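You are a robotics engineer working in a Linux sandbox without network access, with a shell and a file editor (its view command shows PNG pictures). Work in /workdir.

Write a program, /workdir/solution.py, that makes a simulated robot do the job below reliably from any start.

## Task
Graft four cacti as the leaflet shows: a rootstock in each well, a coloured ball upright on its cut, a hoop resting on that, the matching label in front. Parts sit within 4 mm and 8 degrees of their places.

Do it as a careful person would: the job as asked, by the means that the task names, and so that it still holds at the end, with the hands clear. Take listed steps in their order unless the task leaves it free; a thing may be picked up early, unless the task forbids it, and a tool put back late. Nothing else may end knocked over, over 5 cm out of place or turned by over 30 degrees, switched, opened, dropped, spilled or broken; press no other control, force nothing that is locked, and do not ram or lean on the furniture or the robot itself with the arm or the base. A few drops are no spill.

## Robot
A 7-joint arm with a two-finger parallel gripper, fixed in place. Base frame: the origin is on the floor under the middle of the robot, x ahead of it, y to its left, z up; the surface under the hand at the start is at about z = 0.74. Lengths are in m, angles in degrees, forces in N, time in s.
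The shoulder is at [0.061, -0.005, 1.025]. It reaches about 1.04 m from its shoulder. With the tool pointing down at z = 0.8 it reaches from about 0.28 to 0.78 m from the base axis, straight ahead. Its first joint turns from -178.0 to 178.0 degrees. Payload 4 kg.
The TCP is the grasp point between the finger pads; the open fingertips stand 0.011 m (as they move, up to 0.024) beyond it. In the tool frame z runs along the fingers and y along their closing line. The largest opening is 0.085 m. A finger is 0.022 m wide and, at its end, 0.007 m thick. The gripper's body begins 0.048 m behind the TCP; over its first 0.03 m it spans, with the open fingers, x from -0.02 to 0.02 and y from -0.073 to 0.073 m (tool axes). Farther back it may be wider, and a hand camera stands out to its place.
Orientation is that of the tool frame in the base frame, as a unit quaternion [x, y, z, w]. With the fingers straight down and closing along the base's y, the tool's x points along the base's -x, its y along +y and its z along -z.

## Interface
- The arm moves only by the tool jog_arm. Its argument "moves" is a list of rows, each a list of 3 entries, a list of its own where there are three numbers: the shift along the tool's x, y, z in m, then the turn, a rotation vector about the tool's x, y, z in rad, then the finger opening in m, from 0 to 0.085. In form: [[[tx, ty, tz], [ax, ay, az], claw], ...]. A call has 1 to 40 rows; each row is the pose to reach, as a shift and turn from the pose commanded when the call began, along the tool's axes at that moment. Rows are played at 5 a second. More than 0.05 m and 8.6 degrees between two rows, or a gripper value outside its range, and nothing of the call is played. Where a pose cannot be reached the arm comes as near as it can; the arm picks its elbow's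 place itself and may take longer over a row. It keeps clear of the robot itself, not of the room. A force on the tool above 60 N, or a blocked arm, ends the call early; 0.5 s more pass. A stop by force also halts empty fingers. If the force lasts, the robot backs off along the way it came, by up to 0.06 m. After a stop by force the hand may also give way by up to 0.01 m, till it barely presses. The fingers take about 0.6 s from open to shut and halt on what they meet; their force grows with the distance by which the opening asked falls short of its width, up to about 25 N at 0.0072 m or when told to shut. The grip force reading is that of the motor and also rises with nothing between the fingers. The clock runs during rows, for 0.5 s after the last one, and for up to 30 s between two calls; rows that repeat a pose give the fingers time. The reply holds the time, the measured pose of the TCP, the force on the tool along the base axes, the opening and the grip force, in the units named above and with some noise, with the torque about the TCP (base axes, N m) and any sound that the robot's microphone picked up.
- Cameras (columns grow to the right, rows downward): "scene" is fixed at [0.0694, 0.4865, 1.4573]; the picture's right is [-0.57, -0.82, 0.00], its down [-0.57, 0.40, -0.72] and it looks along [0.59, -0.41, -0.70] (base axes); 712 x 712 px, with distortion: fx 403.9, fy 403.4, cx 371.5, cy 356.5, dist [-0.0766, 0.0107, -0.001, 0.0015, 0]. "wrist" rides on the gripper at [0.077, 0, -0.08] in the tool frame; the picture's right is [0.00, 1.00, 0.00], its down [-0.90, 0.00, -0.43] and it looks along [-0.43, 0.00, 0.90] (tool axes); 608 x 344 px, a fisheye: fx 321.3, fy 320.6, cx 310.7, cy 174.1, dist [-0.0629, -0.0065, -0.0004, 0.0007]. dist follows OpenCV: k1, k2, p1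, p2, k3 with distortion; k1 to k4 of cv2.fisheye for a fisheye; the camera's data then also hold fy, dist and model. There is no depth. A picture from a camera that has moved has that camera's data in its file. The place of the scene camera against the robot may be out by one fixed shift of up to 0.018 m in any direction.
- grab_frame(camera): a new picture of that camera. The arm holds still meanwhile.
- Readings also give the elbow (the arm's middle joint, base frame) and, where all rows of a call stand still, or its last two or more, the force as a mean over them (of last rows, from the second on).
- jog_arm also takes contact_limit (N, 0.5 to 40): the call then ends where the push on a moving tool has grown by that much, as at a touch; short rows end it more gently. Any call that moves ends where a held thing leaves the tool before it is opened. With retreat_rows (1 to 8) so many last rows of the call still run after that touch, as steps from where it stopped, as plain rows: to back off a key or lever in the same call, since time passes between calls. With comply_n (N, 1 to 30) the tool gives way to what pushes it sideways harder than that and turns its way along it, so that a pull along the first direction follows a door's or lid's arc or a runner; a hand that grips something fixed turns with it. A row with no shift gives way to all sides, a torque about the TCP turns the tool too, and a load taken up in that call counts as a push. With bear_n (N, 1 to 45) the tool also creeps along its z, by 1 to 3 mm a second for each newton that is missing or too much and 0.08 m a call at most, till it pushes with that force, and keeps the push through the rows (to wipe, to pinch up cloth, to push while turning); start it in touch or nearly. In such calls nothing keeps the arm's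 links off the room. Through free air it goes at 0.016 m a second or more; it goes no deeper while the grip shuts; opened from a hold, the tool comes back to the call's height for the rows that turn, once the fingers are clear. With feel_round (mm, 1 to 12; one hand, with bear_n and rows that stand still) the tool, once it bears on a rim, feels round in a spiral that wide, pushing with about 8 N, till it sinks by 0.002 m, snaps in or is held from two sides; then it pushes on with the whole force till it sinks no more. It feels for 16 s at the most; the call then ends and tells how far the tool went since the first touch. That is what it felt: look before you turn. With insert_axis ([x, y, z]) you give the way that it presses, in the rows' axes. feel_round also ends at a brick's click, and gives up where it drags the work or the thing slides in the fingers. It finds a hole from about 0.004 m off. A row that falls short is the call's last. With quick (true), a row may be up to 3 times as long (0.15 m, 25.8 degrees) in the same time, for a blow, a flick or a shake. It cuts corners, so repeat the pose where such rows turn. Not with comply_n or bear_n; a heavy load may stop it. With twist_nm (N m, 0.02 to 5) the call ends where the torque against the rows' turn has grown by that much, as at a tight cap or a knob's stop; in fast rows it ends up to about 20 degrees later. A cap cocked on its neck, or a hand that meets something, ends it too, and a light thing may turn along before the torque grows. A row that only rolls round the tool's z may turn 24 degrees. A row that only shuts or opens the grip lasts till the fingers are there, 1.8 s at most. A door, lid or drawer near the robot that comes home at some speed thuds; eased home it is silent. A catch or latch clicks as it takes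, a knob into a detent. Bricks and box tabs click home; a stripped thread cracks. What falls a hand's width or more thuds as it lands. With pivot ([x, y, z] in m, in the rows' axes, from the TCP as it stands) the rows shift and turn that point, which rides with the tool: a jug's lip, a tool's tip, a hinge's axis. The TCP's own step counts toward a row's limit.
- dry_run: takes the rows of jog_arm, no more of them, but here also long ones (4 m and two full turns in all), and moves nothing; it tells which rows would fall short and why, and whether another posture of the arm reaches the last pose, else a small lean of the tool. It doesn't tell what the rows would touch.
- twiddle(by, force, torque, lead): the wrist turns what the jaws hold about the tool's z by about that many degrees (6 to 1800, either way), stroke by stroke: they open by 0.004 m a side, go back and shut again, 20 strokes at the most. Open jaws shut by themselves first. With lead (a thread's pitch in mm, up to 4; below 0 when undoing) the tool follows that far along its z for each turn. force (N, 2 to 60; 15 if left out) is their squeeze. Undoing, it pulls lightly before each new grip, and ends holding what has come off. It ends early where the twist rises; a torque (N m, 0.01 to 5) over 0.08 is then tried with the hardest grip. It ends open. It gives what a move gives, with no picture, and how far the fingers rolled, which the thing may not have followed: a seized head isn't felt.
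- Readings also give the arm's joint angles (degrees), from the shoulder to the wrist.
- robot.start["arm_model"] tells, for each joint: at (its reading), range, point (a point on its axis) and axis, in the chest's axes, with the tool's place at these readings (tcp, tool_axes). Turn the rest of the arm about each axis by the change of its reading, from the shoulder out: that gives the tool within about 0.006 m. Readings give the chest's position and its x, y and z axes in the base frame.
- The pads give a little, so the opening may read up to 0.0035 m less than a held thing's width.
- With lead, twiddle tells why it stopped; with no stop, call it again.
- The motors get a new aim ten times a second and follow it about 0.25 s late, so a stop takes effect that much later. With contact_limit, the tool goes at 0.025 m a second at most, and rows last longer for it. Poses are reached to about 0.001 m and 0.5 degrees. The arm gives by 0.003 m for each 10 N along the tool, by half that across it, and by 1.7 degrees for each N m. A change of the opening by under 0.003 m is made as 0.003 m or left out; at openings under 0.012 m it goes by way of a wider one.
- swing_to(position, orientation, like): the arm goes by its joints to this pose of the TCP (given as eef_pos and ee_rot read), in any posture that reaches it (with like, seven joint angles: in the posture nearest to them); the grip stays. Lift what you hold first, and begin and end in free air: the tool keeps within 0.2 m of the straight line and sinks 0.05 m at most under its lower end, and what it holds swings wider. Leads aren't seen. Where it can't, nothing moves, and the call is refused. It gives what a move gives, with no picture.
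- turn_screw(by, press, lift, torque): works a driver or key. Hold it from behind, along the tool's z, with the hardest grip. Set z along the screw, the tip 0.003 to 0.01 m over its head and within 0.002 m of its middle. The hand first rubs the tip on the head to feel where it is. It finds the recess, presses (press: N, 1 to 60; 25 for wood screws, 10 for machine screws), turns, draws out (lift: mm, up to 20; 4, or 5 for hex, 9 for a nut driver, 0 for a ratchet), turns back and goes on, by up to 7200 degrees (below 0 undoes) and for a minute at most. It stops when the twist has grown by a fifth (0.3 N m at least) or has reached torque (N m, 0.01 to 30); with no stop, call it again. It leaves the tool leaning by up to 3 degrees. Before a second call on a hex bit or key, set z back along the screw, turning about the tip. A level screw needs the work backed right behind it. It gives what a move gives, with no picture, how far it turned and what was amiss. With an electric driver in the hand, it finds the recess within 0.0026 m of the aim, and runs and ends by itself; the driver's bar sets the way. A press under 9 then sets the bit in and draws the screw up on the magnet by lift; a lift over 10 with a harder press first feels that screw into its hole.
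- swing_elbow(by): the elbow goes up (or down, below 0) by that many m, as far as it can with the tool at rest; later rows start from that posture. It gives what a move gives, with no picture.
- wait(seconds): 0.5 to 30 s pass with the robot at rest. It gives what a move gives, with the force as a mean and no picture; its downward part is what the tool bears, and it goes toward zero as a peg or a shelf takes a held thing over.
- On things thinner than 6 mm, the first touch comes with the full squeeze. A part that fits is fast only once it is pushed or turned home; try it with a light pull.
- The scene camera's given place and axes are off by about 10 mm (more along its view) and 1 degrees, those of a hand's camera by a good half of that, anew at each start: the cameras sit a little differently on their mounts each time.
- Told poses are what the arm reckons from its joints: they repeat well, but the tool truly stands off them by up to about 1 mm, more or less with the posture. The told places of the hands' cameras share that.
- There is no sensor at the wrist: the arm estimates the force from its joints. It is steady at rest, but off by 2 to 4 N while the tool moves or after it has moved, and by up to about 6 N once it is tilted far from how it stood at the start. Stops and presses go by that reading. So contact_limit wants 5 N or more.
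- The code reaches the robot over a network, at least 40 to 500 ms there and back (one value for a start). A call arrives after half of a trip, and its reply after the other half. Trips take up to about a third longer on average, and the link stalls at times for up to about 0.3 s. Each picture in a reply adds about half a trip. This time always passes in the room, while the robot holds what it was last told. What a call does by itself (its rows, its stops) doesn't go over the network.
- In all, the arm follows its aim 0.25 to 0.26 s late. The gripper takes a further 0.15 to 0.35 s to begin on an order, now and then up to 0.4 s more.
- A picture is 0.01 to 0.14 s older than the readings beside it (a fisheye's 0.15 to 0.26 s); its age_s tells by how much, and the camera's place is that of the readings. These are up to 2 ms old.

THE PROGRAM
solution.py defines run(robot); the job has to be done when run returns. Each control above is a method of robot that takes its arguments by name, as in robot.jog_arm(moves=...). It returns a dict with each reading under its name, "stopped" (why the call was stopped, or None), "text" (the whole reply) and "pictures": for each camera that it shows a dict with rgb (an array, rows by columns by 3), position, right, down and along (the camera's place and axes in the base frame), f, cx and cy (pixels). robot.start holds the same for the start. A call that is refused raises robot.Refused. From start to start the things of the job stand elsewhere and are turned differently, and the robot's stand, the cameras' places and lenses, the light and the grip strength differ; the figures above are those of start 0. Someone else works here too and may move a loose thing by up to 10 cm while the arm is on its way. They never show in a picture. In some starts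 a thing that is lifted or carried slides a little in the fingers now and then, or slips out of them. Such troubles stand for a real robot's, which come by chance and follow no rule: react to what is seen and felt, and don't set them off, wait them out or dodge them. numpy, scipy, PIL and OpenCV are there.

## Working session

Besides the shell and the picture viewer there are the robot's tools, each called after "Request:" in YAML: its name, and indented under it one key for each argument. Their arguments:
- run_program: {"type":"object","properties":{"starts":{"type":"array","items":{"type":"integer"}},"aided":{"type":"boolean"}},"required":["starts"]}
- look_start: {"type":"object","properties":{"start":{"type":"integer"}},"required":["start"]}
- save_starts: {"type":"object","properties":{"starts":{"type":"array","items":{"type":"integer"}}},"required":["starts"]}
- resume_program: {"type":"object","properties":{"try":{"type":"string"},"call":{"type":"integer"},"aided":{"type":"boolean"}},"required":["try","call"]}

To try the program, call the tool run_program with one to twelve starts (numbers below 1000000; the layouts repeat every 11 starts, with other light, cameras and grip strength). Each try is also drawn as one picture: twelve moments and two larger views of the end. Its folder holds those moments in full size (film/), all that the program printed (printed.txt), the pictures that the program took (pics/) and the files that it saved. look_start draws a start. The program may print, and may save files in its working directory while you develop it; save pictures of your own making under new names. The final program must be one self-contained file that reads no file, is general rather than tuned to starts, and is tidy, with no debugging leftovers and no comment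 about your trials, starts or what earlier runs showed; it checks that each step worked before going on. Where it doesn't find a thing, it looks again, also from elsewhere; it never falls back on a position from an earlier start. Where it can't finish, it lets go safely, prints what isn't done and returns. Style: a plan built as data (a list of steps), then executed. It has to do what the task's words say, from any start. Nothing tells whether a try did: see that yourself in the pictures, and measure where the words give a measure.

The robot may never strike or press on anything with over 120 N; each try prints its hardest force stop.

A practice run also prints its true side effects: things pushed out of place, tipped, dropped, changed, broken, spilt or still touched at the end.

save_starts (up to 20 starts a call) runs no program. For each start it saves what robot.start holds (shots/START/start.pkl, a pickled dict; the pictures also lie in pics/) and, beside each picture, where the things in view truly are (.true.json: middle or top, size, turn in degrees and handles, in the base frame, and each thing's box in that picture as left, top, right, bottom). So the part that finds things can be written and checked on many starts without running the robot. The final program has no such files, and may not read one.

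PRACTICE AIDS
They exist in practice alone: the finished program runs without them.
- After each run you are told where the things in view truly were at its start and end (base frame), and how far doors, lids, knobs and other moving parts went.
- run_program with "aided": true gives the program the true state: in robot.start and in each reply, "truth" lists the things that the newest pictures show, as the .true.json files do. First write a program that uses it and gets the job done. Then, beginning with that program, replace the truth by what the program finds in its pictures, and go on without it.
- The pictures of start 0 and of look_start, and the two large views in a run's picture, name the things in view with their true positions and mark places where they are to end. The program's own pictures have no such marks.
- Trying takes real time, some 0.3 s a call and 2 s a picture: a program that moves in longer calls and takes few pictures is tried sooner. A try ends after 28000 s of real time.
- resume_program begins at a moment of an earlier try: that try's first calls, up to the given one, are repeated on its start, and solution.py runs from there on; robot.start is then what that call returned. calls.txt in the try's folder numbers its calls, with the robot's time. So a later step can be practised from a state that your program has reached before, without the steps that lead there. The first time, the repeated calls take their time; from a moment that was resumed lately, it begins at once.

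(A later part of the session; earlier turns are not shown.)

```bash
cd /workdir && cat src/00_head* src/10_* src/20_* src/30_*
```

```text
"""Graft a row of four cacti: rootstocks, balls, hoops and labels, in the leaflet's order.

Lengths are in m and angles in degrees. The frames of the block and the rack have
x towards the back of the table, y to the left along the row and z as in the base frame.
"""
from collections import Counter
from contextlib import suppress
from copy import copy
from dataclasses import dataclass, replace
from functools import cached_property, lru_cache, partial
from itertools import chain, product

import cv2
import numpy as np
from scipy import ndimage
from scipy.optimize import least_squares
from scipy.spatial import ConvexHull
from scipy.spatial.transform import Rotation

ORDER = ("red", "yellow", "pink", "orange")  # the leaflet's row, from left to right
UP = np.array([0.0, 0.0, 1.0])
TABLE = 0.74
LEG_X = 0.038
LEGS = (-LEG_X, LEG_X)
LEG_RADIUS = 0.002


class Trouble(Exception):
    """A step did not go as it should."""


class OutOfReach(Trouble):
    """The arm fell short of a pose."""


# ---------------------------------------------------------------- geometry

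def rotation(vector):
    return cv2.Rodrigues(np.radians(np.array(vector, float)))[0]


def turn(axis, angle):
    return rotation([angle * (axis == name) for name in "xyz"])


def at_height(point, z):
    return np.array([point[0], point[1], z])


def unit(vectors):
    return vectors / (np.linalg.norm(vectors, axis=-1, keepdims=True) + 1e-12)


def azimuth(vector):
    return np.degrees(np.arctan2(vector[1], vector[0]))


def wrapped(angle):
    return (angle + 180) % 360 - 180


def apart(a, b):
    """The level distance between two places."""
    return np.linalg.norm((a - b)[:2])


def peak_offset(before, peak, after):
    """Where the parabola through three neighbouring values has its top."""
    return np.clip(0.5 * (before - after) / np.minimum(before - 2 * peak + after, -1e-9), -1, 1)


@dataclass(frozen=True)
class Frame:
    """Where something is, and how it is turned."""
    place: np.ndarray
    axes: np.ndarray

    @staticmethod
    def upright(x, y, yaw=0.0, z=0.0):
        return Frame(np.array([x, y, z], float), turn("z", yaw))

    @property
    def yaw(self):
        return azimuth(self.axes[:, 0])

    @property
    def lean(self):
        return np.degrees(np.arccos(np.clip(self.axes[2, 2], -1, 1)))

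    @property
    def turning(self):
        return Rotation.from_matrix(self.axes).as_rotvec(degrees=True)

    def world(self, local):
        return np.asarray(local, float) @ self.axes.T + self.place

    def local(self, world):
        return (np.asarray(world, float) - self.place) @ self.axes

    def carrying(self, inner):
        """Where a frame is that is given within this one."""
        return Frame(self.world(inner.place), self.axes @ inner.axes)

    def within(self, outer):
        """This frame as it is given within another."""
        return Frame(outer.local(self.place), outer.axes.T @ self.axes)

    def nudged(self, by, pivot=np.zeros(3)):
        """Shifted along its own axes by the first three numbers, and turned by the other three."""
        axes = rotation(by[3:])
        return self.carrying(Frame(pivot - axes @ pivot + by[:3], axes))


@dataclass(frozen=True)
class Pose:
    """The hand: its camera looks towards `heading`, and its fingers lean that way by `tilt`."""
    place: np.ndarray
    heading: float
    tilt: float = 0.0
    roll: float = 0.0

    @staticmethod
    def of(frame):
        axis = np.cross(frame.axes[:, 2], UP)
        leaning = unit(axis) * (180 - frame.lean)
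        heading = azimuth(rotation(-leaning) @ frame.axes[:, 1]) - 90
        roll, nod, _ = leaning @ turn("z", heading)
        return Pose(frame.place, heading, -nod, roll)

    @cached_property
    def axes(self):
        return turn("z", self.heading) @ rotation([self.roll, -self.tilt, 0]) * [-1, 1, -1]

    @property
    def leaning(self):
        """Tilt and roll as a rotation vector in the base frame."""
        return turn("z", self.heading) @ [self.roll, -self.tilt, 0]

    @property
    def frame(self):
        return Frame(self.place, self.axes)

    def shifted(self, by):
        return replace(self, place=self.place + by)

    def raised_to(self, z):
        return replace(self, place=at_height(self.place, z))

    @staticmethod
    def bringing(tool_point, target, heading, tilt=0.0):
        """The pose that brings a point given in the tool frame to `target`."""
        pose = Pose(np.asarray(target, float), heading, tilt)
        return pose.shifted(-pose.axes @ np.asarray(tool_point, float))


def box(xs, ys, zs):
    return np.array(list(product(xs, ys, zs)))


def rounded(core, radius):
    """Points that lie round a solid's corners by that radius."""
    return np.concatenate(core[:, None] + radius * unit(box(*[(-1, 0, 1)] * 3)))


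def lathe(*rings, sides=36):
    """Points round the z axis on rings given as (height, radius)."""
    angles = np.linspace(0, 2 * np.pi, sides, endpoint=False)
    return np.array([[r * np.cos(a), r * np.sin(a), z] for z, r in rings for a in angles])


def filling(solid, count=60):
    """Points strewn through a convex solid."""
    dice = np.random.default_rng(0)
    first, second = dice.choice(solid, (2, count))
    return first + dice.uniform(0.02, 0.5, (count, 1)) * (second - first)


class Shape:
    """Convex solids, each given by its corners: those that bear a part's colour, and the rest."""
    NEAR = 0.015

    def __init__(self, coloured=(), plain=()):
        self.coloured, self.solids = coloured, (*coloured, *plain)
        self.faces = [np.unique(ConvexHull(s).equations.round(6), axis=0) for s in self.solids]
        self.points = np.concatenate([*self.solids, *map(filling, self.solids)])
        self.low, self.high = self.points.min(0), self.points.max(0)

    def distance(self, points):
        """How near the nearest of the points is, up to NEAR; below 0 inside."""
        near = points[((points > self.low - self.NEAR) & (points < self.high + self.NEAR)).all(1)]
        return min((near @ faces[:, :3].T + faces[:, 3]).max(1).min(initial=self.NEAR)
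                   for faces in self.faces)

    def hides(self, points, eye):
        """For each point: does a solid stand between it and the eye?"""
        hidden = np.zeros(points.shape[:-1], bool)
        for faces in self.faces:
            at_point, at_eye = (p @ faces[:, :3].T + faces[:, 3] + 1e-4 for p in (points, eye))
            crossing = at_point / (at_point - at_eye + 1e-12)
            hidden |= (np.where(at_eye < at_point, crossing, 0).max(-1, initial=0)
                       < np.where(at_eye < at_point, 1, crossing).min(-1, initial=1))
        return hidden


@dataclass(frozen=True, eq=False)
class Thing:
    """A part or a board at a known place."""
    kind: object
    frame: Frame

    @property
    def stands(self):
        return self.frame.lean < self.kind.most_lean

    def distance(self, points):
        return self.kind.shape.distance(self.frame.local(points))


# ---------------------------------------------------------------- cameras

class View:
    """A picture together with the model of the camera that took it."""

    def __init__(self, picture, mount=np.zeros(6), balance=np.ones(3), boards=()):
        self.rgb = np.minimum(np.asarray(picture["rgb"]) * balance, 255).astype(np.float32)
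        self.focal = np.array([picture["f"], picture.get("fy", picture["f"])])
        self.middle = np.array([picture["cx"], picture["cy"]])
        self.dist = np.array(picture.get("dist", np.zeros(5)), float)
        self.fisheye = picture.get("model") == "fisheye"
        axes = np.array([picture["right"], picture["down"], picture["along"]], float).T
        self.told = Frame(np.array(picture["position"]), Rotation.from_matrix(axes).as_matrix())
        self.boards, self.masks = boards, {}
        self.correct(mount)

    def correct(self, mount):
        """Allow for the camera's shift and turn on its mount."""
        camera = self.told.nudged(mount)
        self.place, self.axes = camera.place, camera.axes

    def project(self, points):
        q = (np.asarray(points, float) - self.place) @ self.axes
        k = self.dist
        if self.fisheye:
            r = np.hypot(q[..., 0], q[..., 1]) + 1e-12
            t = np.minimum(np.arctan2(r, q[..., 2]), 1.6)
            flat = q[..., :2] * (t * np.polyval([*k[3::-1], 1], t * t) / r)[..., None]
        else:
            x, y = np.moveaxis(q[..., :2] / np.maximum(q[..., 2:], 1e-3), -1, 0)
            s = x * x + y * y
            gain = np.polyval([k[4], k[1], k[0], 1], s)
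            flat = np.stack([x * gain + 2 * k[2] * x * y + k[3] * (s + 2 * x * x),
                             y * gain + 2 * k[3] * x * y + k[2] * (s + 2 * y * y)], -1)
        return flat * self.focal + self.middle

    def sees(self, pixels, margin=2):
        height, width = self.rgb.shape[:2]
        u, v = pixels[..., 0], pixels[..., 1]
        inside = (u > margin) & (u < width - 1 - margin) & (v > margin) & (v < height - 1 - margin)
        if self.fisheye:
            inside &= np.linalg.norm((pixels - self.middle) / self.focal, axis=-1) < 0.93
        return inside

    def level_map(self, image, xs, ys, z, frame=Frame.upright(0, 0)):
        """An image as it falls on a level plane (rows by ys, columns by xs), and what is seen."""
        grid = np.stack([*np.meshgrid(xs, ys), np.full((len(ys), len(xs)), z)], -1)
        pixels = self.project(frame.world(grid))
        return sample(image, pixels), self.sees(pixels)

    @cached_property
    def tint(self):
        """Each pixel's hue and saturation as the angle and size of a complex number."""
        smooth = blurred(self.rgb, 0.7)
        return smooth @ np.exp(2j * np.pi / 3 * np.arange(3)) / (smooth.max(-1) + 8)

    def painted(self, paint):
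        """1 where the picture has the paint's colour, and else 0.

        Glare drives hues away from red and makes colours paler, nearly as pale as the boards.
        """
        if paint not in self.masks:
            glare = np.clip((self.rgb[..., 0] - 225) / 28, 0, 1)
            off = wrapped(np.angle(self.tint, deg=True) * (1 - 0.25 * glare) - paint.hue)
            palest = paint.palest * (1 - 0.3 * glare * self.clear_of(self.boards))
            self.masks[paint] = np.float32((abs(off) < paint.spread + 4 * glare)
                                           & (abs(self.tint) > palest))
        return self.masks[paint]

    def hits(self, mask, points):
        """For each point: does it fall on the mask?"""
        pixels = self.project(points)
        columns, rows = np.moveaxis(np.int32(pixels + 0.5) % mask.shape[::-1], -1, 0)
        return self.sees(pixels) & (mask[rows, columns] > 0)

    def hidden(self, points, things):
        """For each point: is it in or behind a board or one of the things?"""
        return np.any([thing.kind.shape.hides(thing.frame.local(points), thing.frame.local(self.place))
                       for thing in (*self.boards, *things)], 0)

    def clear_of(self, things):
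        """0 where the things and their fringes show, and else 1."""
        mask = np.ones(self.rgb.shape[:2], np.float32)
        for thing in things:
            for solid in thing.kind.shape.solids:
                pixels = np.int32(self.project(thing.frame.world(solid)) + 0.5)
                cv2.fillConvexPoly(mask, cv2.convexHull(pixels), 0)
        return cv2.erode(mask, np.ones((7, 7)))


def blurred(image, pixels):
    return cv2.GaussianBlur(image, (0, 0), pixels)


def sample(image, pixels):
    pixels = pixels.astype(np.float32)
    return cv2.remap(image, pixels[..., 0], pixels[..., 1], cv2.INTER_LINEAR,
                     borderMode=cv2.BORDER_REPLICATE)



# ---------------------------------------------------------------- the block and the rack

WOOD_COLOUR = np.array([1.28, 1.0, 0.69])


class Board:
    """A wooden board with a row of four places, each with a slot and two holes."""
    CHAMFER, HOLE, SLOT = 0.0015, (0.0027, 0.0027), (0.0015, 0.0065)

    def __init__(self, top, pitch, slot_x, half_length):
        self.top, self.slot_x, self.half_length = top, slot_x, half_length
        self.row = pitch * np.array([1.5, 0.5, -0.5, -1.5])
        self.marks = [(np.array([x, y, top - self.CHAMFER]), size) for y in self.row
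                      for x, size in ((slot_x, self.SLOT), (-LEG_X, self.HOLE), (LEG_X, self.HOLE))]
        xs, ends = np.array([slot_x - 0.014, 0.055]), np.array([-1, 1])
        brackets = box(xs.mean() + 0.012 * ends, (half_length + 0.022) * ends, (TABLE, TABLE + 0.004))
        self.shape = Shape(plain=(box(xs, half_length * ends, (TABLE - 0.02, top)), brackets))


BLOCK = Board(top=0.776, pitch=0.08, slot_x=-0.066, half_length=0.165)
RACK = Board(top=0.770, pitch=0.05, slot_x=-0.090, half_length=0.100)


def is_wood(rgb):
    red, green, blue = np.moveaxis(rgb, -1, 0)
    return (red > green) & (green > 1.15 * blue) & (green > 0.55 * red) & (red > 40)


def spot_block(view):
    """A rough frame of the block from its row of four dark wells, or None."""
    cell = 0.003
    xs, ys = np.arange(-0.3, 1.1, cell), np.arange(-1.0, 1.0, cell)
    rgb, seen = view.level_map(view.rgb, xs, ys, BLOCK.top)
    light = blurred(np.log(rgb[..., 0] + rgb[..., 1] + 10), 1.0)

    def beside(image, distance, angle):
        dx, dy = distance / cell * turn("z", angle)[:2, 0]
        return cv2.warpAffine(image, np.float32([[1, 0, -dx], [0, 1, -dy]]), image.shape[::-1])

    rims = np.sort([beside(light, 0.031, a) - beside(light, 0.016, a) for a in range(0, 360, 30)], 0)
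    wood = cv2.blur(is_wood(rgb).astype(np.float32), (21, 21))
    well = (np.clip(rims[:6].mean(0), 0, 0.4) * seen * wood).astype(np.float32)
    best, found = 0.4, None
    for yaw in range(-90, 90, 2):
        row = np.array([beside(well, y, yaw + 90) for y in BLOCK.row])
        score = blurred(row.min(0) + row.mean(0), 1.0)
        j, i = np.unravel_index(score.argmax(), score.shape)
        if score[j, i] > best:
            faces_robot = turn("z", yaw)[:2, 0] @ [xs[i], ys[j]] > 0
            best, found = score[j, i], Frame.upright(xs[i], ys[j], yaw if faces_robot else yaw + 180)
    return found


def find_mark(view, frame, mark, slack):
    """The pixel of a dark hole or slot in clear wood within `slack` of its place, or None."""
    point, (half_x, half_y) = mark
    if unit(view.place - frame.world(point))[2] < 0.7:
        return None
    cell = 0.00025
    nx, ny, reach = (int(length / cell) for length in (half_x + 0.003, half_y + 0.003, slack))
    gx, gy = np.meshgrid(np.arange(-nx, nx + 1) * cell, np.arange(-ny, ny + 1) * cell)
    around = np.linalg.norm([gx / half_x, gy / half_y], 2 if half_x == half_y else np.inf, 0) > 1
    pattern = blurred(around.astype(np.float32), 2.0)
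    rim = (pattern > 0.99).astype(np.float32)
    xs, ys = (at + np.arange(-n - reach, n + reach + 1) * cell for at, n in zip(point, (nx, ny)))
    rgb, seen = view.level_map(view.rgb, xs, ys, point[2], frame)
    match = cv2.matchTemplate(rgb[..., 0] + rgb[..., 1], pattern, cv2.TM_CCOEFF_NORMED)
    clear = cv2.matchTemplate(np.float32(is_wood(rgb) & seen), rim / rim.sum(), cv2.TM_CCORR)
    _, best, _, (i, j) = cv2.minMaxLoc(match)
    if best < 0.75 or clear[j, i] < 0.95 or min(i, j) == 0 or max(i, j) == 2 * reach:
        return None
    dx = (i - reach + peak_offset(*match[j, i - 1:i + 2])) * cell
    dy = (j - reach + peak_offset(*match[j - 1:j + 2, i])) * cell
    return view.project(frame.world(point + [dx, dy, 0]))


def find_marks(view, board, frame, slack):
    """A board's holes and slots that the view shows: points in its frame, and their pixels."""
    found = [(mark[0], find_mark(view, frame, mark, slack)) for mark in board.marks]
    found = [[*point, *pixel] for point, pixel in found if pixel is not None]
    return np.hsplit(np.reshape(found, (-1, 5)), [3])


def refine_board(view, board, frame, slack=0.005, least=2):
    """A board's frame as this view shows it, or None if it shows too few of its marks."""
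    points, pixels = find_marks(view, board, frame, slack)
    if len(points) < least:
        return None

    def misses(v):
        miss = view.project(Frame.upright(*v).world(points)) - pixels
        return np.append(miss, (v[2] - frame.yaw) * 0.01 / slack)

    fit = least_squares(misses, [*frame.place[:2], frame.yaw], x_scale=[1e-3, 1e-3, 1],
                        loss="soft_l1", f_scale=0.7)
    return Frame.upright(*fit.x)


def calibrate(views, block):
    """Fit the hand camera's mount and the block's frame to views from several sides."""
    mount = np.zeros(6)
    for slack in (0.03, 0.004):
        sightings = [(view, *find_marks(view, BLOCK, block, slack)) for view in views]
        if sum(len(points) >= 4 for _, points, _ in sightings) < 3:
            raise Trouble("the block's holes are not seen well enough to calibrate the camera")

        def misses(v):
            rows = [v[:3] / 0.01, v[3:6] / 1.0]
            for view, points, pixels in sightings:
                view.correct(v[:6])
                rows.append((view.project(Frame.upright(*v[6:]).world(points)) - pixels).ravel())
            return np.concatenate(rows)

        fit = least_squares(misses, [*mount, *block.place[:2], block.yaw], loss="soft_l1",
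                            x_scale=[1e-3] * 3 + [1] * 3 + [1e-3, 1e-3, 1])
        mount, block = fit.x[:6], Frame.upright(*fit.x[6:])
        for view in views:
            view.correct(mount)
    note('calib', np.round(mount[:3] * 1000, 1), np.round(mount[3:], 2), block, [len(s[1]) for s in sightings], np.sqrt(np.mean(fit.fun ** 2)))  # DEV
    if np.median(abs(fit.fun)) > 1.5:
        raise Trouble("the views of the block do not agree")
    return mount, block


def white_balance(views, block):
    """Gains for red, green and blue that give the block's wood its own colour."""
    bare = block.world([[[x, y, BLOCK.top] for x in np.arange(-0.06, 0.04, 0.005)]
                        for y in BLOCK.row[:-1] - 0.04])
    pixels = [view.project(bare) for view in views]
    colours = np.concatenate([sample(v.rgb, p)[v.sees(p)] for v, p in zip(views, pixels)]) + 1
    darker = colours[colours[:, 1] <= np.median(colours[:, 1])]
    gains = WOOD_COLOUR / np.median(darker / darker[:, 1:2], 0)
    return gains / gains.min()
```

```bash
cd /workdir && cat src/40_* src/50_* 
```

```text
# ---------------------------------------------------------------- seeing the parts

@dataclass(frozen=True)
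class Paint:
    """A colour: its hue, how far that may stray, and its usual and its least saturation."""
    hue: float
    spread: float
    usual: float
    palest: float

    @property
    def tint(self):
        return self.usual * np.exp(1j * np.radians(self.hue))


GROUND = Paint(29, 0, 0.35, 0)
GREEN = Paint(99, 44, 0.4, 0.14)
CLAY = Paint(10, 14, 0.55, 0.3)
BLUE = Paint(211, 25, 0.45, 0.25)
COLOURS = {"red": Paint(2, 10, 0.6, 0.42), "yellow": Paint(46, 10, 0.6, 0.45),
           "pink": Paint(-25, 17, 0.42, 0.24), "orange": Paint(20, 8, 0.6, 0.46)}
ALL_TURNS = Rotation.from_quat(np.random.default_rng(1).normal(size=(6000, 4)))


def patches(view, mask, level, size, block):
    """Places on a level where the mask has a patch of about that size, the fullest first."""
    cell = 0.002
    under = block.local(view.place)
    xs, ys = (middle + np.arange(-0.34, 0.34, cell) for middle in under[:2])
    painted, seen = view.level_map(mask, xs, ys, level, block)
    kernel = tuple(int(length / cell) | 1 for length in size)
    filled = blurred(cv2.blur(painted * seen, kernel), 3.0)
    peaks = (filled > 0.3) & (filled == cv2.dilate(filled, np.ones((21, 21))))
    rows, columns = np.nonzero(peaks)
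    places = []
    for best in np.argsort(-filled[peaks]):
        place = block.world([xs[columns[best]], ys[rows[best]], level])
        if all(apart(place, other) > 0.02 for other in places):
            places.append(place)
    return places[:12]


def silhouette(view, frame, solid, count=60):
    """Points of a convex solid along its outline, and the outward directions in the picture."""
    seen = (frame.world(solid) - view.place) @ view.axes
    flat = seen[:, :2] / np.maximum(seen[:, 2:], 1e-3)
    ring = cv2.convexHull(np.float32(flat), returnPoints=False)[:, 0]
    ring = np.append(ring, ring[0])
    way = np.append(0, np.cumsum(np.linalg.norm(np.diff(flat[ring], axis=0), axis=1)))
    points, onward = (np.stack([np.interp((np.arange(count) + ahead) / count * way[-1], way, along)
                                for along in solid[ring].T], -1) for ahead in (0.5, 0.55))
    pixels = view.project(frame.world(points))
    normals = unit(view.project(frame.world(onward)) - pixels)[:, ::-1] * [1, -1]
    return points, normals * np.sign(np.sum(normals * (pixels - pixels.mean(0))))


def edge_offsets(view, paint, pixels, normals, reach):
    """How far along each normal the paint ends, and whether it was seen to end there."""
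    away = paint.tint - GROUND.tint
    strength = np.float32(np.clip(((view.tint - GROUND.tint) / away).real, -0.5, 1))
    offsets = np.arange(-2 * round(reach) - 6, 2 * round(reach) + 7) / 2
    lines = pixels[:, None] + offsets[:, None] * normals[:, None]
    fall = -np.gradient(cv2.GaussianBlur(sample(strength, lines), (13, 1), 1.6), axis=1)
    inside = sample(cv2.dilate(view.painted(paint), np.ones((3, 3))), lines - 2 * normals[:, None])
    score = fall * inside * view.sees(lines) * np.exp(-0.5 * (offsets / (reach + 1)) ** 2)
    rows, best = np.arange(len(pixels)), 3 + score[:, 3:-3].argmax(1)
    fine = peak_offset(*(fall[rows, best + k] for k in (-1, 0, 1)))
    return offsets[best] + fine / 2, score[rows, best] > 0.03


def fit_outline(views, part, start, freedom, others=()):
    """Move a part till its outline, where no others hide it, lies on the edges of its paint.

    `freedom` tells how far it may be off along and about each of its own axes.
    Returns its frame, and how much of its visible outline lies on an edge: as a share and in points.
    """
    free = np.append(np.diag(freedom)[np.nonzero(freedom)], [np.zeros(6)], 0)
    steps = np.zeros(len(free))  # the last one lets all edges lie a little further in or out
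    for search in np.minimum([0.010, 0.007, 0.004, 0.002, 0.002], max(freedom[:3])):
        frame, targets, exposed = start.nudged(steps @ free), [], 0
        for view, solid in product(views, part.shape.coloured):
            points, normals = silhouette(view, frame, solid)
            pixels = view.project(frame.world(points))
            scale = view.focal[0] / np.linalg.norm(frame.place - view.place)
            offsets, found = edge_offsets(view, part.paint, pixels, normals, search * scale)
            beside = frame.world(points) + 0.0005 * normals @ view.axes[:, :2].T
            visible = view.sees(pixels) & ~view.hidden(beside, [Thing(part, frame), *others])
            found, exposed = found & visible, exposed + visible.sum()
            edges = pixels + offsets[:, None] * normals
            targets.append((view, points[found], normals[found], edges[found], 0.5 + 0.0003 * scale))

        def misses(v):
            moved = start.nudged(v @ free)
            return np.concatenate([
                (np.sum((view.project(moved.world(points)) - edges) * normals, 1) + 0.15 * v[-1]) / blur
                for view, points, normals, edges, blur in targets])

        def damped(v):
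            miss, knee = misses(v), search / 0.002
            return np.append(v, knee * np.sign(miss) * np.sqrt(np.log1p((miss / knee) ** 2)))

        steps = least_squares(damped, steps, max_nfev=20, ftol=1e-4).x
    matched = np.sum(abs(misses(steps)) < 1.5)
    return start.nudged(steps @ free), matched / max(exposed, 30), matched


def best_frame(scores, places, turns, play, sway):
    """The frame that scores best within about `play` and `sway` of the given places and turns."""
    dice, count = np.random.default_rng(0), len(ALL_TURNS)
    for kept, spread in ((200, 1.0), (100, 0.7), (50, 0.5), (20, 0.3), (10, 0.2)):
        best = np.resize(np.argsort(scores(places, turns))[-kept:], count)
        shifts, sways = dice.normal(0, spread, (2, count, 3))
        places = places[best] + play * shifts
        turns = turns[best] * Rotation.from_rotvec(sway * sways, degrees=True)
    best = scores(places, turns).argmax()
    return Frame(places[best], turns[best].as_matrix())


def rough_frame(views, probes, around, others):
    """The frame near `around` that puts most of the probes, (paint, points) each, on their paint."""
    cell, sides = 0.003, np.array([64, 64, 60])
    corner = at_height(around - cell * sides / 2, TABLE + 0.001)
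    grid = corner + cell * np.moveaxis(np.indices(sides), 0, -1)
    volumes = [np.zeros(sides) for _ in probes]
    for view in views:
        trust = 0.25 + 0.75 * view.hits(view.clear_of(others), grid)
        for volume, (paint, _) in zip(volumes, probes):
            volume += trust * view.hits(view.painted(paint), grid) / len(views)
    volumes = [volume ** 3 for volume in volumes]

    def scores(places, turns):
        return sum(ndimage.map_coordinates(
            volume, ((places - corner)[..., None] + turns.as_matrix() @ points.T).swapaxes(0, 1) / cell,
            order=1, mode="grid-constant").mean(1) for volume, (_, points) in zip(volumes, probes))

    thickest = np.argsort(ndimage.gaussian_filter(volumes[0], 1.5), axis=None)[-200:]
    anchors = np.resize(grid.reshape(-1, 3)[thickest], (len(ALL_TURNS), 3))
    return best_frame(scores, anchors - ALL_TURNS.apply(probes[0][1].mean(0)), ALL_TURNS, 0.005, 12)


def align_legs(views, hoops, legs, span, bands=((-1,), (1,))):
    """Of several frames of a hoop, the one in which a span of the legs lies on the sharpest edges.

    Edges are sought in each of the bands, which are given in radii across a leg.
    """
    points = np.array([[x, 0, -z] for x in legs for z in np.linspace(*span, 50)])
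    lines = np.array([hoop.world(points) for hoop in hoops])
    scores = np.where(lines[..., 2].min(1) > TABLE, 0.0, -np.inf)
    for view in views:
        light = blurred(np.log(view.rgb + 20), 0.7)
        aside = LEG_RADIUS * unit(np.cross(lines - view.place, lines[:, 1:2] - lines[:, :1]))
        middle = view.project(lines)
        radius = view.project(lines + aside) - middle
        clear = (view.sees(middle) & ~view.hidden(lines[:, ::5], ()).repeat(5, 1)
                 & ~view.hits(cv2.dilate(view.painted(BLUE), np.ones((5, 5))), lines))

        def edge(across):
            before, after = (sample(light, middle + across * radius + side * unit(radius))
                             for side in (-0.7, 0.7))
            return np.linalg.norm(cv2.blur(after - before, (5, 1)), axis=-1) * clear

        for band in bands:
            strength = np.sqrt(np.mean([edge(across) for across in band], 0))
            scores += np.log(strength.reshape(len(hoops), len(legs), -1).mean(-1) + 0.01).sum(1)
    return hoops[scores.argmax()]


def align_ball(views, middle, crests, spines):
    """The frame at a ball's middle that puts its ribs on light stripes and its spines on pale dots."""
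    stripes, dots = [], []
    for view in views:
        mm = 0.001 * view.focal[0] / np.linalg.norm(view.place - middle)
        light = np.log(view.rgb.mean(-1) + 10)
        stripes.append(np.clip(blurred(light, 0.6 * mm) - blurred(light, 2 * mm), -0.1, 0.1))
        pale = blurred((view.rgb.min(-1) + 10) / (view.rgb.max(-1) + 10), max(0.55 * mm, 0.7))
        xx, yy, xy = (cv2.Sobel(pale, -1, *order) for order in ((2, 0), (0, 2), (1, 1)))
        dots.append(cv2.dilate(-xx - yy - np.hypot(xx - yy, 2 * xy), np.ones((3, 3))).clip(0) - 0.045)

    def total(images, points, places, turns):
        offsets = points @ turns.as_matrix().swapaxes(1, 2)
        return sum(np.sum(sample(image, view.project(places[:, None] + offsets))
                          * np.clip(2.5 * unit(offsets) @ unit(view.place - middle) - 0.75, 0, 1), 1)
                   for view, image in zip(views, images))

    grooves = crests @ turn("z", 22.5) * [0.84, 0.84, 1]
    ribs = best_frame(lambda *frames: total(stripes, crests, *frames) - total(stripes, grooves, *frames),
                      np.tile(middle, (len(ALL_TURNS), 1)), ALL_TURNS, 0.0002, 12)
    return best_frame(partial(total, dots, spines), np.tile(ribs.place, (2, 1)),
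                      Rotation.from_matrix([ribs.axes, ribs.axes @ turn("x", 180)]), 0.0005, 2.5)


# ---------------------------------------------------------------- the arm

FINGER_HALF = 0.011
WIDE_OPEN = 0.085
CAMERA = np.array([0.077, 0.0, -0.08])


def fingertip(opening):
    """How far the fingers reach beyond the TCP."""
    return np.interp(opening, [0.013, 0.03, 0.05, 0.07, 0.085],
                     [0.0244, 0.0237, 0.0213, 0.0163, 0.0111])


def pad_point(width, tilt, depth):
    """The tool point amid the pads that lies `depth` above their lowest corner."""
    sin, cos = abs(np.sin(np.radians(tilt))) + 1e-9, np.cos(np.radians(tilt))
    inward = min(depth / sin / 2, FINGER_HALF)
    return np.array([np.sign(tilt) * (FINGER_HALF - inward), 0,
                     fingertip(width) - (depth - inward * sin) / cos])


@lru_cache(maxsize=None)
def hand_points(width, gap):
    """Tool points that fill the hand, and the room that its fingers need to open by `gap`."""
    inner, outer, tip = width / 2 + 0.002, width / 2 + gap, fingertip(width)
    boxes = [(0.004, (-FINGER_HALF, FINGER_HALF), (inner, outer + 0.008), (tip - 0.003, tip)),
             (0.004, (-FINGER_HALF, FINGER_HALF), (inner, outer + 0.012), (tip - 0.036, tip - 0.006)),
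             (0.006, (-0.014, 0.014), (inner, outer + 0.030), (tip - 0.060, tip - 0.036)),
             (0.008, (-0.022, 0.022), (0.0, 0.075), (-0.080, -0.046)),
             (0.012, (-0.043, 0.043), (0.0, 0.045), (-0.200, -0.080)),
             (0.010, (-0.066, -0.043), (0.0, 0.024), (-0.126, -0.078)),
             (0.010, (0.060, 0.104), (0.0, 0.022), (-0.124, -0.074)),
             (0.012, (0.043, 0.092), (0.0, 0.049), (-0.184, -0.144))]
    points = np.concatenate([box(*(np.linspace(low, high, 2 + int((high - low) / spacing))
                                   for low, high in sides)) for spacing, *sides in boxes])
    return np.concatenate([points, points * [1, -1, 1]])


class Arm:
    """Moves the hand through poses, and keeps track of its pose and of what it holds."""

    def __init__(self, robot):
        self.robot = robot
        self.reading = robot.start
        self.opening = min(float(robot.start["opening"]), WIDE_OPEN)
        self.load, self.fell_short = None, False
        model = robot.start["arm_model"]
        joints = np.array([*model["point"], model["tcp"]]) + robot.start["chest position"]
        self.shoulder = at_height(joints[0], joints[1][2])
        self.upper_arm, self.forearm, self.hand_length = np.linalg.norm(
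            np.diff(joints[1::2], axis=0), axis=1)
        self.adopt_measured()

    @property
    def hand(self):
        """The tool frame as measured."""
        axes = Rotation.from_quat(self.reading["ee_rot"]).as_matrix()
        return Frame(np.array(self.reading["eef_pos"], float), axes)

    @property
    def is_cramped(self):
        """Has the arm got into a posture from which it can't follow the planned ways?"""
        _, lean, swivel, _, roll, bend, _ = self.reading["joint angles"]
        return self.fell_short or min(lean, bend) < 0 or max(abs(swivel), abs(roll)) > 100

    def adopt_measured(self):
        self.aim, pose = self.hand, Pose.of(self.hand)
        turns = round((self.reading["joint angles"][6] + 180 - self.twist(pose)) / 360)
        self.pose = replace(pose, heading=pose.heading + 360 * turns)

    def wrist(self, pose):
        """The wrist as seen from the shoulder, with x along the forearm while the elbow is up."""
        place = pose.place - self.hand_length * pose.axes[:, 2] - self.shoulder
        stretch = np.linalg.norm(place)
        cosine = (stretch ** 2 + self.forearm ** 2 - self.upper_arm ** 2) / (2 * stretch * self.forearm)
        dip = np.arccos(np.clip(cosine, -1, 1)) - np.arcsin(place[2] / stretch)
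        return Frame(place, turn("z", azimuth(place)) @ turn("y", np.degrees(dip)))

    def twist(self, pose):
        """The angle of the last joint, counted from half a turn before its middle."""
        wrist, (_, closing, along) = self.wrist(pose), pose.axes.T
        forearm, plain = wrist.axes[:, 0], pose.heading - azimuth(wrist.place)
        return plain + wrapped(azimuth([np.cross(forearm, along) @ closing, -forearm @ closing]) - plain)

    def reaches(self, pose):
        """Can the arm take the pose with the elbow ahead of the shoulder and the wrist bent down?"""
        wrist = self.wrist(pose)
        onward, _, upward = pose.axes[:, 2] @ wrist.axes
        elbow = wrist.world([-self.forearm, 0, 0])
        return (0.29 < np.linalg.norm(wrist.place) < self.upper_arm + self.forearm - 0.014
                and elbow @ unit(at_height(wrist.place, 0)) > 0.03 and upward < -0.15 and onward > -0.28)

    def wound(self, pose, near, beyond=0):
        """The same pose with the heading nearest `near` that the last joint can turn to.

        By swinging out its elbow the arm gets a little `beyond` that joint's stops.
        """
        twist = self.twist(pose)
        twists = [t for t in (twist + 5) % 360 + np.array([-365, -5, 355])
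                  if -5 - beyond <= t <= 355 + beyond]
        return replace(pose, heading=min((pose.heading + t - twist for t in twists),
                                         key=lambda heading: abs(heading - near)))

    def swing(self, pose):
        """Go to a pose in free air with the elbow up, from any posture."""
        twist = self.twist(self.wound(pose, 0))
        like = [azimuth(pose.place - self.shoulder), 30, 0, 80, 0, 70, np.clip(twist, 10, 350) - 180]
        with suppress(self.robot.Refused):
            self.reading = self.robot.swing_to(
                position=pose.place.tolist(), like=[float(angle) for angle in like],
                orientation=Rotation.from_matrix(pose.axes).as_quat().tolist())
        self.fell_short = False
        self.adopt_measured()
        self.move(pose, beyond=0)

    def path(self, here, goals, speed, beyond=25):
        """Frames five to the second along straight, eased legs through the goals, and the last pose."""
        frames = []
        for goal in goals:
            goal = self.wound(goal, here.heading, beyond)
            shift, spin = goal.place - here.place, goal.heading - here.heading
            lean = goal.leaning - here.leaning
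            steps = max(np.linalg.norm(shift) / (0.2 * speed), np.linalg.norm([*lean, spin]) / 7.5)
            paces = np.ones(int(np.ceil(steps + 1e-9)))
            if speed > 0.05 and len(paces) > 1:
                paces = np.concatenate([[0.35], paces, [0.35]])
            for s in np.cumsum(paces) / paces.sum():
                upright = Pose(here.place + s * shift, here.heading + s * spin)
                frames.append(Frame(upright.place, rotation(here.leaning + s * lean) @ upright.axes))
            here = goal
        return frames + frames[-1:], here

    def play(self, goals, speed, beyond=25, **options):
        """Go through the goals; returns why the arm stopped early, or None."""
        frames, last = self.path(self.pose, goals, speed, beyond)
        for first in range(0, len(frames), 40):
            batch = frames[first:first + 40]
            rows = [[row.place.tolist(), np.radians(row.turning).tolist(), self.opening]
                    for row in (frame.within(self.aim) for frame in batch)]
            try:
                self.reading, self.aim = self.robot.jog_arm(moves=rows, **options), batch[-1]
            except self.robot.Refused as refusal:
                self.adopt_measured()
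                raise Trouble(f"a move was refused ({refusal})") from refusal
            stopped, miss = self.reading["stopped"], self.hand.within(self.aim)
            if self.load and ("left the tool" in (stopped or "")
                              or self.reading["opening"] < self.opening + 0.001):
                self.load = None
                self.adopt_measured()
                raise Trouble("it slipped out of the fingers")
            if stopped:
                self.adopt_measured()
                return stopped
            if np.linalg.norm(miss.place) > 0.008 or np.linalg.norm(miss.turning) > 2.5:
                note('  miss', miss.place, miss.turning, last, self.twist(last), self.reading['joint angles'])  # DEV
                self.fell_short = True
                self.adopt_measured()
                raise OutOfReach("a pose is out of reach")
        self.pose = last
        return None

    def move(self, *goals, speed=0.2, beyond=25):
        """Move through free air, and keep the elbow from sinking to one side."""
        stopped = self.play(goals, speed, beyond)
        if stopped:
            raise Trouble(f"the arm was held up ({stopped})")
        if speed > 0.05 and abs(self.reading["joint angles"][2]) > 38:
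            with suppress(self.robot.Refused):
                self.reading = self.robot.swing_elbow(by=0.3)
        miss = self.hand.within(self.aim)
        self.aim = self.aim.nudged(0.5 * np.append(miss.place, miss.turning))

    def feel_to(self, goal, speed=0.025, force=6.0):
        """Move gently; tells whether the hand met something on its way."""
        stopped = self.play([goal], speed, contact_limit=force)
        held_back = np.linalg.norm(self.hand.place - goal.place) > 0.0025
        if held_back:
            self.adopt_measured()
        return bool(stopped or held_back)

    def set_fingers(self, opening):
        """Open or shut the fingers; returns the opening that they come to."""
        self.opening = float(np.clip(opening, 0, WIDE_OPEN))
        self.play([self.pose] * 4, 0.05)
        return self.reading["opening"]
```

```bash
cd /workdir && cat src/60_* src/80_* 
```

```text
# ---------------------------------------------------------------- the bench

TRAVEL_HEIGHTS = (0.94, 0.92, 0.90)
APPROACH = (0.0, 0.025, 0.05)  # heights above a pose at which the hand needs room to come down to it

# Hand poses in the block's frame, as x, y, z, heading and tilt.
HOME = (-0.02, 0.0, 1.0, 20, 0)
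CALIBRATION_LOOKS = [(0.0, 0.0, 0.87, 15, 5), (-0.02, 0.0, 0.88, 90, 0),
                     (-0.04, 0.0, 0.87, 180, 0), (-0.02, 0.02, 0.89, 270, 10),
                     (-0.02, 0.0, 0.93, 120, -15), (-0.02, -0.02, 0.93, 10, 20)]


class Bench:
    """The robot, and what it knows about its camera and the things on the table."""

    def __init__(self, robot):
        self.robot = robot
        self.arm = Arm(robot)
        self.mount, self.balance = np.zeros(6), np.ones(3)
        self.boards = {}
        self.seated = {}
        self.loose = []
        self.failed_grips = []

    @property
    def block(self):
        return self.boards[BLOCK]

    @property
    def fixtures(self):
        return [Thing(board, frame) for board, frame in self.boards.items()]

    @property
    def parts(self):
        return [*self.seated.values(), *self.loose]

    def forget(self, *things):
        self.seated = {step: thing for step, thing in self.seated.items() if thing not in things}
        self.loose = [thing for thing in self.loose if thing not in things]

    def pose(self, x, y, z, heading, tilt, board=BLOCK):
        return Pose(self.boards[board].world([x, y, z]), self.boards[board].yaw + heading, tilt)

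    def picture(self, camera="wrist"):
        return self.robot.grab_frame(camera=camera)["pictures"][camera]

    def look(self):
        return View(self.picture(), self.mount, self.balance, self.fixtures)

    def looks(self, poses, beyond=25):
        """Views from each of the poses that the arm can reach."""
        for pose in filter(self.arm.reaches, poses):
            self.travel(pose, WIDE_OPEN, beyond)
            yield self.look()

    def block_sightings(self):
        """Pictures that may show the block, the handiest first."""
        yield self.picture("scene")
        yield self.picture()
        for bearing in (-15, -55, 25, -90, 60):
            self.arm.swing(Pose(turn("z", bearing) @ [0.5, 0, 1.05], bearing + 20, 10))
            yield self.picture()

    def find_block(self):
        """Find the block, and calibrate the hand camera on it."""
        self.mount, self.balance = np.zeros(6), np.ones(3)
        for picture in self.block_sightings():
            self.boards[BLOCK] = spot_block(View(picture))
            if self.block and self.arm.reaches(self.pose(*HOME)):
                self.arm.swing(self.pose(*HOME))
                views = [self.look()]
                rough = spot_block(views[0])
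                self.boards[BLOCK] = rough and refine_board(views[0], BLOCK, rough, 0.015, 6)
                if self.block:
                    break
        else:
            raise Trouble("the block is not found")
        for station in CALIBRATION_LOOKS:
            if self.arm.reaches(self.pose(*station)):
                self.arm.move(self.pose(*station), beyond=0)
                views.append(self.look())
        self.mount, self.boards[BLOCK] = calibrate(views, self.block)
        self.balance = white_balance(views, self.block)

    def rooms(self, points):
        """How near the points come to the table and to each thing on it."""
        return np.array([min(points[:, 2].min() - TABLE, Shape.NEAR),
                         *(thing.distance(points) for thing in self.fixtures + self.parts)])

    def overhang(self, points, work):
        """How far the points reach behind the block and the work, where the leaflet may lean."""
        x, _, z = self.block.local(points).T
        foot = max(0.10, self.block.local(work)[0] + 0.03)
        return max(np.max(x - foot - 0.55 * (z - TABLE)), 0.0)

    def cost(self, pose, tool_points):
        """How cramped and awkward a pose is; infinite if the hand can't come down to it."""
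        above = pose.raised_to(max(pose.place[2] + 0.06, TRAVEL_HEIGHTS[-1]))
        if not (self.arm.reaches(pose) and self.arm.reaches(above)):
            return np.inf
        points, rooms = pose.frame.world(tool_points), Shape.NEAR
        for height in APPROACH:
            rooms = np.minimum(rooms, self.rooms(points + height * UP))
            if rooms.min() < -0.002:
                return np.inf
        cramped = np.interp(rooms, [-0.002, 0.001, 0.004, Shape.NEAR], [0.04, 0.007, 0.003, 0]).sum()
        awkward = 2e-6 * pose.tilt ** 2 + 1e-5 * abs(self.arm.twist(pose) % 360 - 90)
        return cramped + awkward + 0.2 * self.overhang(points, pose.place)

    def vantage(self, target, camera):
        """A pose that puts the camera at a place with the target in its view, or None."""
        def suits(pose):
            x, y, z = (target - camera) @ pose.axes
            return (5 < azimuth([z, -x]) < 33 and abs(azimuth([z, y])) < 32 and self.arm.reaches(pose)
                    and 10 < self.arm.twist(pose) % 360 < 340
                    and not self.overhang(pose.frame.world(hand_points(WIDE_OPEN, 0)), target))

        poses = (Pose.bringing(CAMERA, camera, self.block.yaw + heading, tilt)
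                 for heading in (60, 30, 90, 0, 120, -30, 150, 180, -60, 210)
                 for tilt in (10, 0, 20, -10, 30, 40))
        return next(filter(suits, poses), None)

    def looks_round(self, target):
        """Views of a place from above and from four sides, as far as the arm reaches."""
        outward = turn("z", azimuth(target))
        ring = np.array([[-0.12, -0.12, 0], [-0.12, 0.12, 0], [0, 0, 0], [0.09, 0.09, 0], [0.09, -0.09, 0]])
        for back in (0.0, -0.05, 0.05, -0.1, 0.1, 0.15, 0.2, 0.25):
            cameras = at_height(target, 1.02) + (ring - [back, 0, 0]) @ outward.T
            poses = [pose for camera in cameras if (pose := self.vantage(target, camera))]
            if len(poses) >= 4:
                return list(self.looks(poses, beyond=0))
        return []

    def looks_close(self, target):
        """Views of a place from four sides, from as near as there is room."""
        poses = []
        for heading in azimuth(target) + np.array([30, 120, 210, 300]):
            rising = [Pose(target + z * UP, heading) for z in (0.04, 0.06, 0.09, 0.13)]
            poses += [pose for pose in rising if self.cost(pose.shifted(-0.008 * UP),
                                                           hand_points(WIDE_OPEN, 0.008)) < np.inf][:1]
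        return list(self.looks(poses, beyond=0))

    def above(self, pose):
        """The pose, raised till the hand is clear of all that stands on the table."""
        raised = [pose.raised_to(max(z, pose.place[2])) for z in TRAVEL_HEIGHTS]
        return next(filter(self.arm.reaches, raised), raised[-1])

    def travel(self, goal, opening, beyond=0):
        """Take the empty hand up, across and down to a pose."""
        arm = self.arm
        if arm.pose.place[2] < self.above(arm.pose).place[2] - 0.002:
            with suppress(OutOfReach):
                arm.move(self.above(arm.pose))
        if arm.is_cramped:
            note('  !! cramped', arm.reading['joint angles'])  # DEV
            arm.swing(self.pose(*HOME))
        arm.opening = opening
        arm.move(self.above(goal), goal, beyond=beyond)

    def carry(self, goal, corners):
        """Take the held part round corners (x, y in the block's frame) to a pose, as low as is safe."""
        here, load = self.arm.pose, self.arm.load
        part = load.held.world(load.part.shape.points)

        def room(hand):
            sagging = hand.world(part) - load.part.slide * UP
            return self.rooms(np.concatenate([hand.world(load.hand), sagging])).min()

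        enough = min(0.003, room(goal.frame) - 0.002)
        for lift in load.part.hover + np.arange(0, 0.2, 0.006):
            first = here.shifted(lift * UP)
            last = goal.raised_to(max(goal.place[2], first.place[2]))
            way = [pose.raised_to(first.place[2]).shifted(
                       at_height(self.block.world([*corner, 0]) - pose.frame.world(load.held.place), 0))
                   for corner, pose in zip(corners, np.repeat([first, last], len(corners) // 2))]
            way += [pose.raised_to(last.place[2]) for pose in way[-1:]]
            if all(room(hand) > enough for hand in self.arm.path(first, [*way, last], 0.05)[0]):
                break
        note('  carry lift', lift, first, last)  # DEV
        self.arm.move(first, speed=0.05)
        self.arm.move(*way, last, goal, speed=0.12)


# ---------------------------------------------------------------- handling

# Places in the block's frame where a part may be set down on the table.
SPOTS = np.array([[-0.19, -0.2, TABLE], [-0.19, 0.0, TABLE], [-0.19, 0.2, TABLE],
                  [-0.08, 0.30, TABLE], [0.02, 0.28, TABLE]])
HANDY = 95  # a part is laid with its top turned this far from the direction away from the robot


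@dataclass(frozen=True)
class Berth:
    """A pose in which the held part can be let go, on the table or at a (board, index)."""
    pose: Pose
    socket: tuple = ()


def seat_berths(bench, grip, sockets, spins):
    return [Berth(grip.standing(grip.part.seat(board, bench.boards[board], index), spin), (board, index))
            for board, index in sockets for spin in spins]


def store_berths(bench, grip):
    """Where a part can stand until it is needed: a plant on the table, the others in the rack."""
    part = grip.part
    if not part.can_stand(grip):
        return []
    if isinstance(part, Plant):
        return [Berth(grip.standing(bench.block.nudged([*spot + part.foot * UP, 0, 0, 0]), spin))
                for spot in SPOTS for spin in range(0, 360, 30)]
    seats = [part.seat(RACK, bench.boards[RACK], index) for index in range(len(RACK.row))]
    free = [(RACK, index) for index, seat in enumerate(seats)
            if all(np.linalg.norm(seat.place - thing.frame.place) > 0.015 for thing in bench.loose)]
    return seat_berths(bench, grip, free, part.spins)


def lying_berths(bench, grip):
    """Where a fallen part can be laid so that it is handy to stand up."""
    return [Berth(grip.laying(place, azimuth(place) + HANDY))
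            for place in bench.block.world(SPOTS) if grip.is_square]


def open_berths(bench, grip):
    """Where a part can be put down as it is, with room all round."""
    return [Berth(grip.resting(place, grip.pose)) for place in bench.block.world(SPOTS)]


def remedies(bench, thing):
    """The kinds of berths that bring a fallen or hemmed-in thing nearer to its seat, best first."""
    middle, top = thing.frame.world(thing.kind.middle), azimuth(thing.frame.axes[:, 2])
    in_the_open = any(apart(middle, place) < 0.03 for place in bench.block.world(SPOTS))
    handy = thing.frame.lean < 110 and abs(wrapped(top - azimuth(middle) - HANDY)) < 20
    return [store_berths, lying_berths, open_berths][:3 - in_the_open - (in_the_open and handy)]


def best_berth(bench, grip, berths):
    """The roomiest and nearest of the berths, or None if none can be used."""
    points = np.concatenate([grip.hand, grip.held.world(grip.part.shape.points)])

    def cost(berth):
        return (bench.cost(berth.pose.shifted(0.002 * UP), grip.hand if berth.socket else points)
                + 0.02 * apart(berth.pose.place, grip.pose.place))

    best = min(berths, key=cost, default=None)
    return best if best and cost(best) < np.inf else None


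def close_on(bench, grip):
    arm = bench.arm
    width = arm.set_fingers(grip.width - grip.part.squeeze)
    note('  width', width, arm.reading['grasp_force'], arm.reading['wrist_force'])  # DEV
    if not max(grip.width - 0.0038, 0.001) < width < grip.width + 0.003:
        bench.failed_grips.append(grip)
        raise Trouble("the fingers did not close on it")
    arm.load = grip


def pick(bench, thing, grip):
    arm, part = bench.arm, thing.kind
    bench.travel(grip.pose.shifted((0.04 + part.shape.high[2]) * UP), grip.opening)
    frame = part.confirm(bench.look(), thing)
    if frame is None:
        raise Trouble("it is no longer there")
    pose = grip.pose.shifted(frame.place - thing.frame.place)
    arm.move(pose.raised_to(arm.pose.place[2]), speed=0.05)
    if arm.feel_to(pose.shifted(0.004 * grip.grazing * UP)) and arm.hand.place[2] > pose.place[2] + 0.003:
        bench.failed_grips.append(grip)
        raise Trouble("something is in the fingers' way")
    if grip.grazing:
        arm.feel_to(pose.shifted(-0.005 * UP), 0.002, 5)
        note('  grazed', (arm.hand.place - pose.place) * 1000, arm.reading['wrist_force'])  # DEV
        grip = replace(grip, held=frame.within(pose.raised_to(arm.hand.place[2]).frame))
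    close_on(bench, grip)
    if isinstance(part, Plant) and thing.stands:
        held = (part.fit([bench.look()], frame, LEVEL_SHIFTS) or frame).within(arm.hand)
        if np.linalg.norm(held.place - grip.held.place) < 0.005:
            arm.load = replace(grip, held=Frame(held.place * [1, 0, 1], grip.held.axes))


def release(arm, opening):
    """Open the fingers and draw them back along themselves."""
    arm.load = None
    arm.set_fingers(opening)
    arm.move(arm.pose.shifted(-0.045 * arm.pose.axes[:, 2]), speed=0.05)


def deliver(bench, berth):
    """Take the held part to a berth and leave it there."""
    arm, part, held = bench.arm, bench.arm.load.part, bench.arm.load.held
    start, end = (pose.frame.carrying(held).within(bench.block) for pose in (arm.pose, berth.pose))
    bench.carry(berth.pose.shifted(part.hover * UP), part.corners(start, end))
    if berth.socket:
        part.put_in(bench, *berth.socket)
    else:
        arm.feel_to(berth.pose.shifted(-0.01 * UP), 0.006, 5)
        note('  down', (arm.hand.place - berth.pose.place) * 1000)  # DEV
    release(arm, arm.load.opening)


def find_way(bench, thing, *choices):
    """A grip on a thing and a berth for it, from the first choice that has one, or None."""
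    part = thing.kind
    grips = part.standing_grips(thing.frame) if thing.stands else part.fallen_grips(thing.frame)
    costs = np.array([bench.cost(grip.pose, grip.hand) + grip.doubt
                      + 0.004 * sum(map(grip.likeness, bench.failed_grips)) for grip in grips])
    grips = [grips[index] for index in np.argsort(costs)[:np.isfinite(costs).sum()]]
    lifted = copy(bench)
    lifted.forget(thing)
    for berths_for, grip in product(choices, grips):
        berth = best_berth(lifted, grip, berths_for(lifted, grip))
        if berth:
            note('  relocate', part, thing.frame, grip.pose, grip.width, berths_for.__name__, berth.pose, berth.socket[1:])  # DEV
            return grip, berth
    note('  no way', part, thing.frame, len(grips))  # DEV
    return None


def relocate(bench, thing, *choices):
    """Move a thing to a berth; tells whether there was a way to."""
    way = find_way(bench, thing, *choices)
    if way:
        grip, berth = way
        bench.forget(thing)
        pick(bench, thing, grip)
        deliver(bench, berth)
    return bool(way)


def let_go(bench):
    """After a mishap, put away what the hand holds and draw back."""
    arm = bench.arm
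    try:
        berth = arm.load and best_berth(bench, arm.load, store_berths(bench, arm.load))
        if berth:
            deliver(bench, berth)
            return
    except Trouble as trouble:
        print(f"While putting a part away: {trouble}.")
    try:
        if arm.load:
            arm.feel_to(arm.pose.raised_to(TABLE), 0.015)
        release(arm, max(arm.opening, arm.reading["opening"] + 0.012 * (arm.reading["grasp_force"] > 3)))
    except Trouble as trouble:
        print(f"While letting go: {trouble}.")
```

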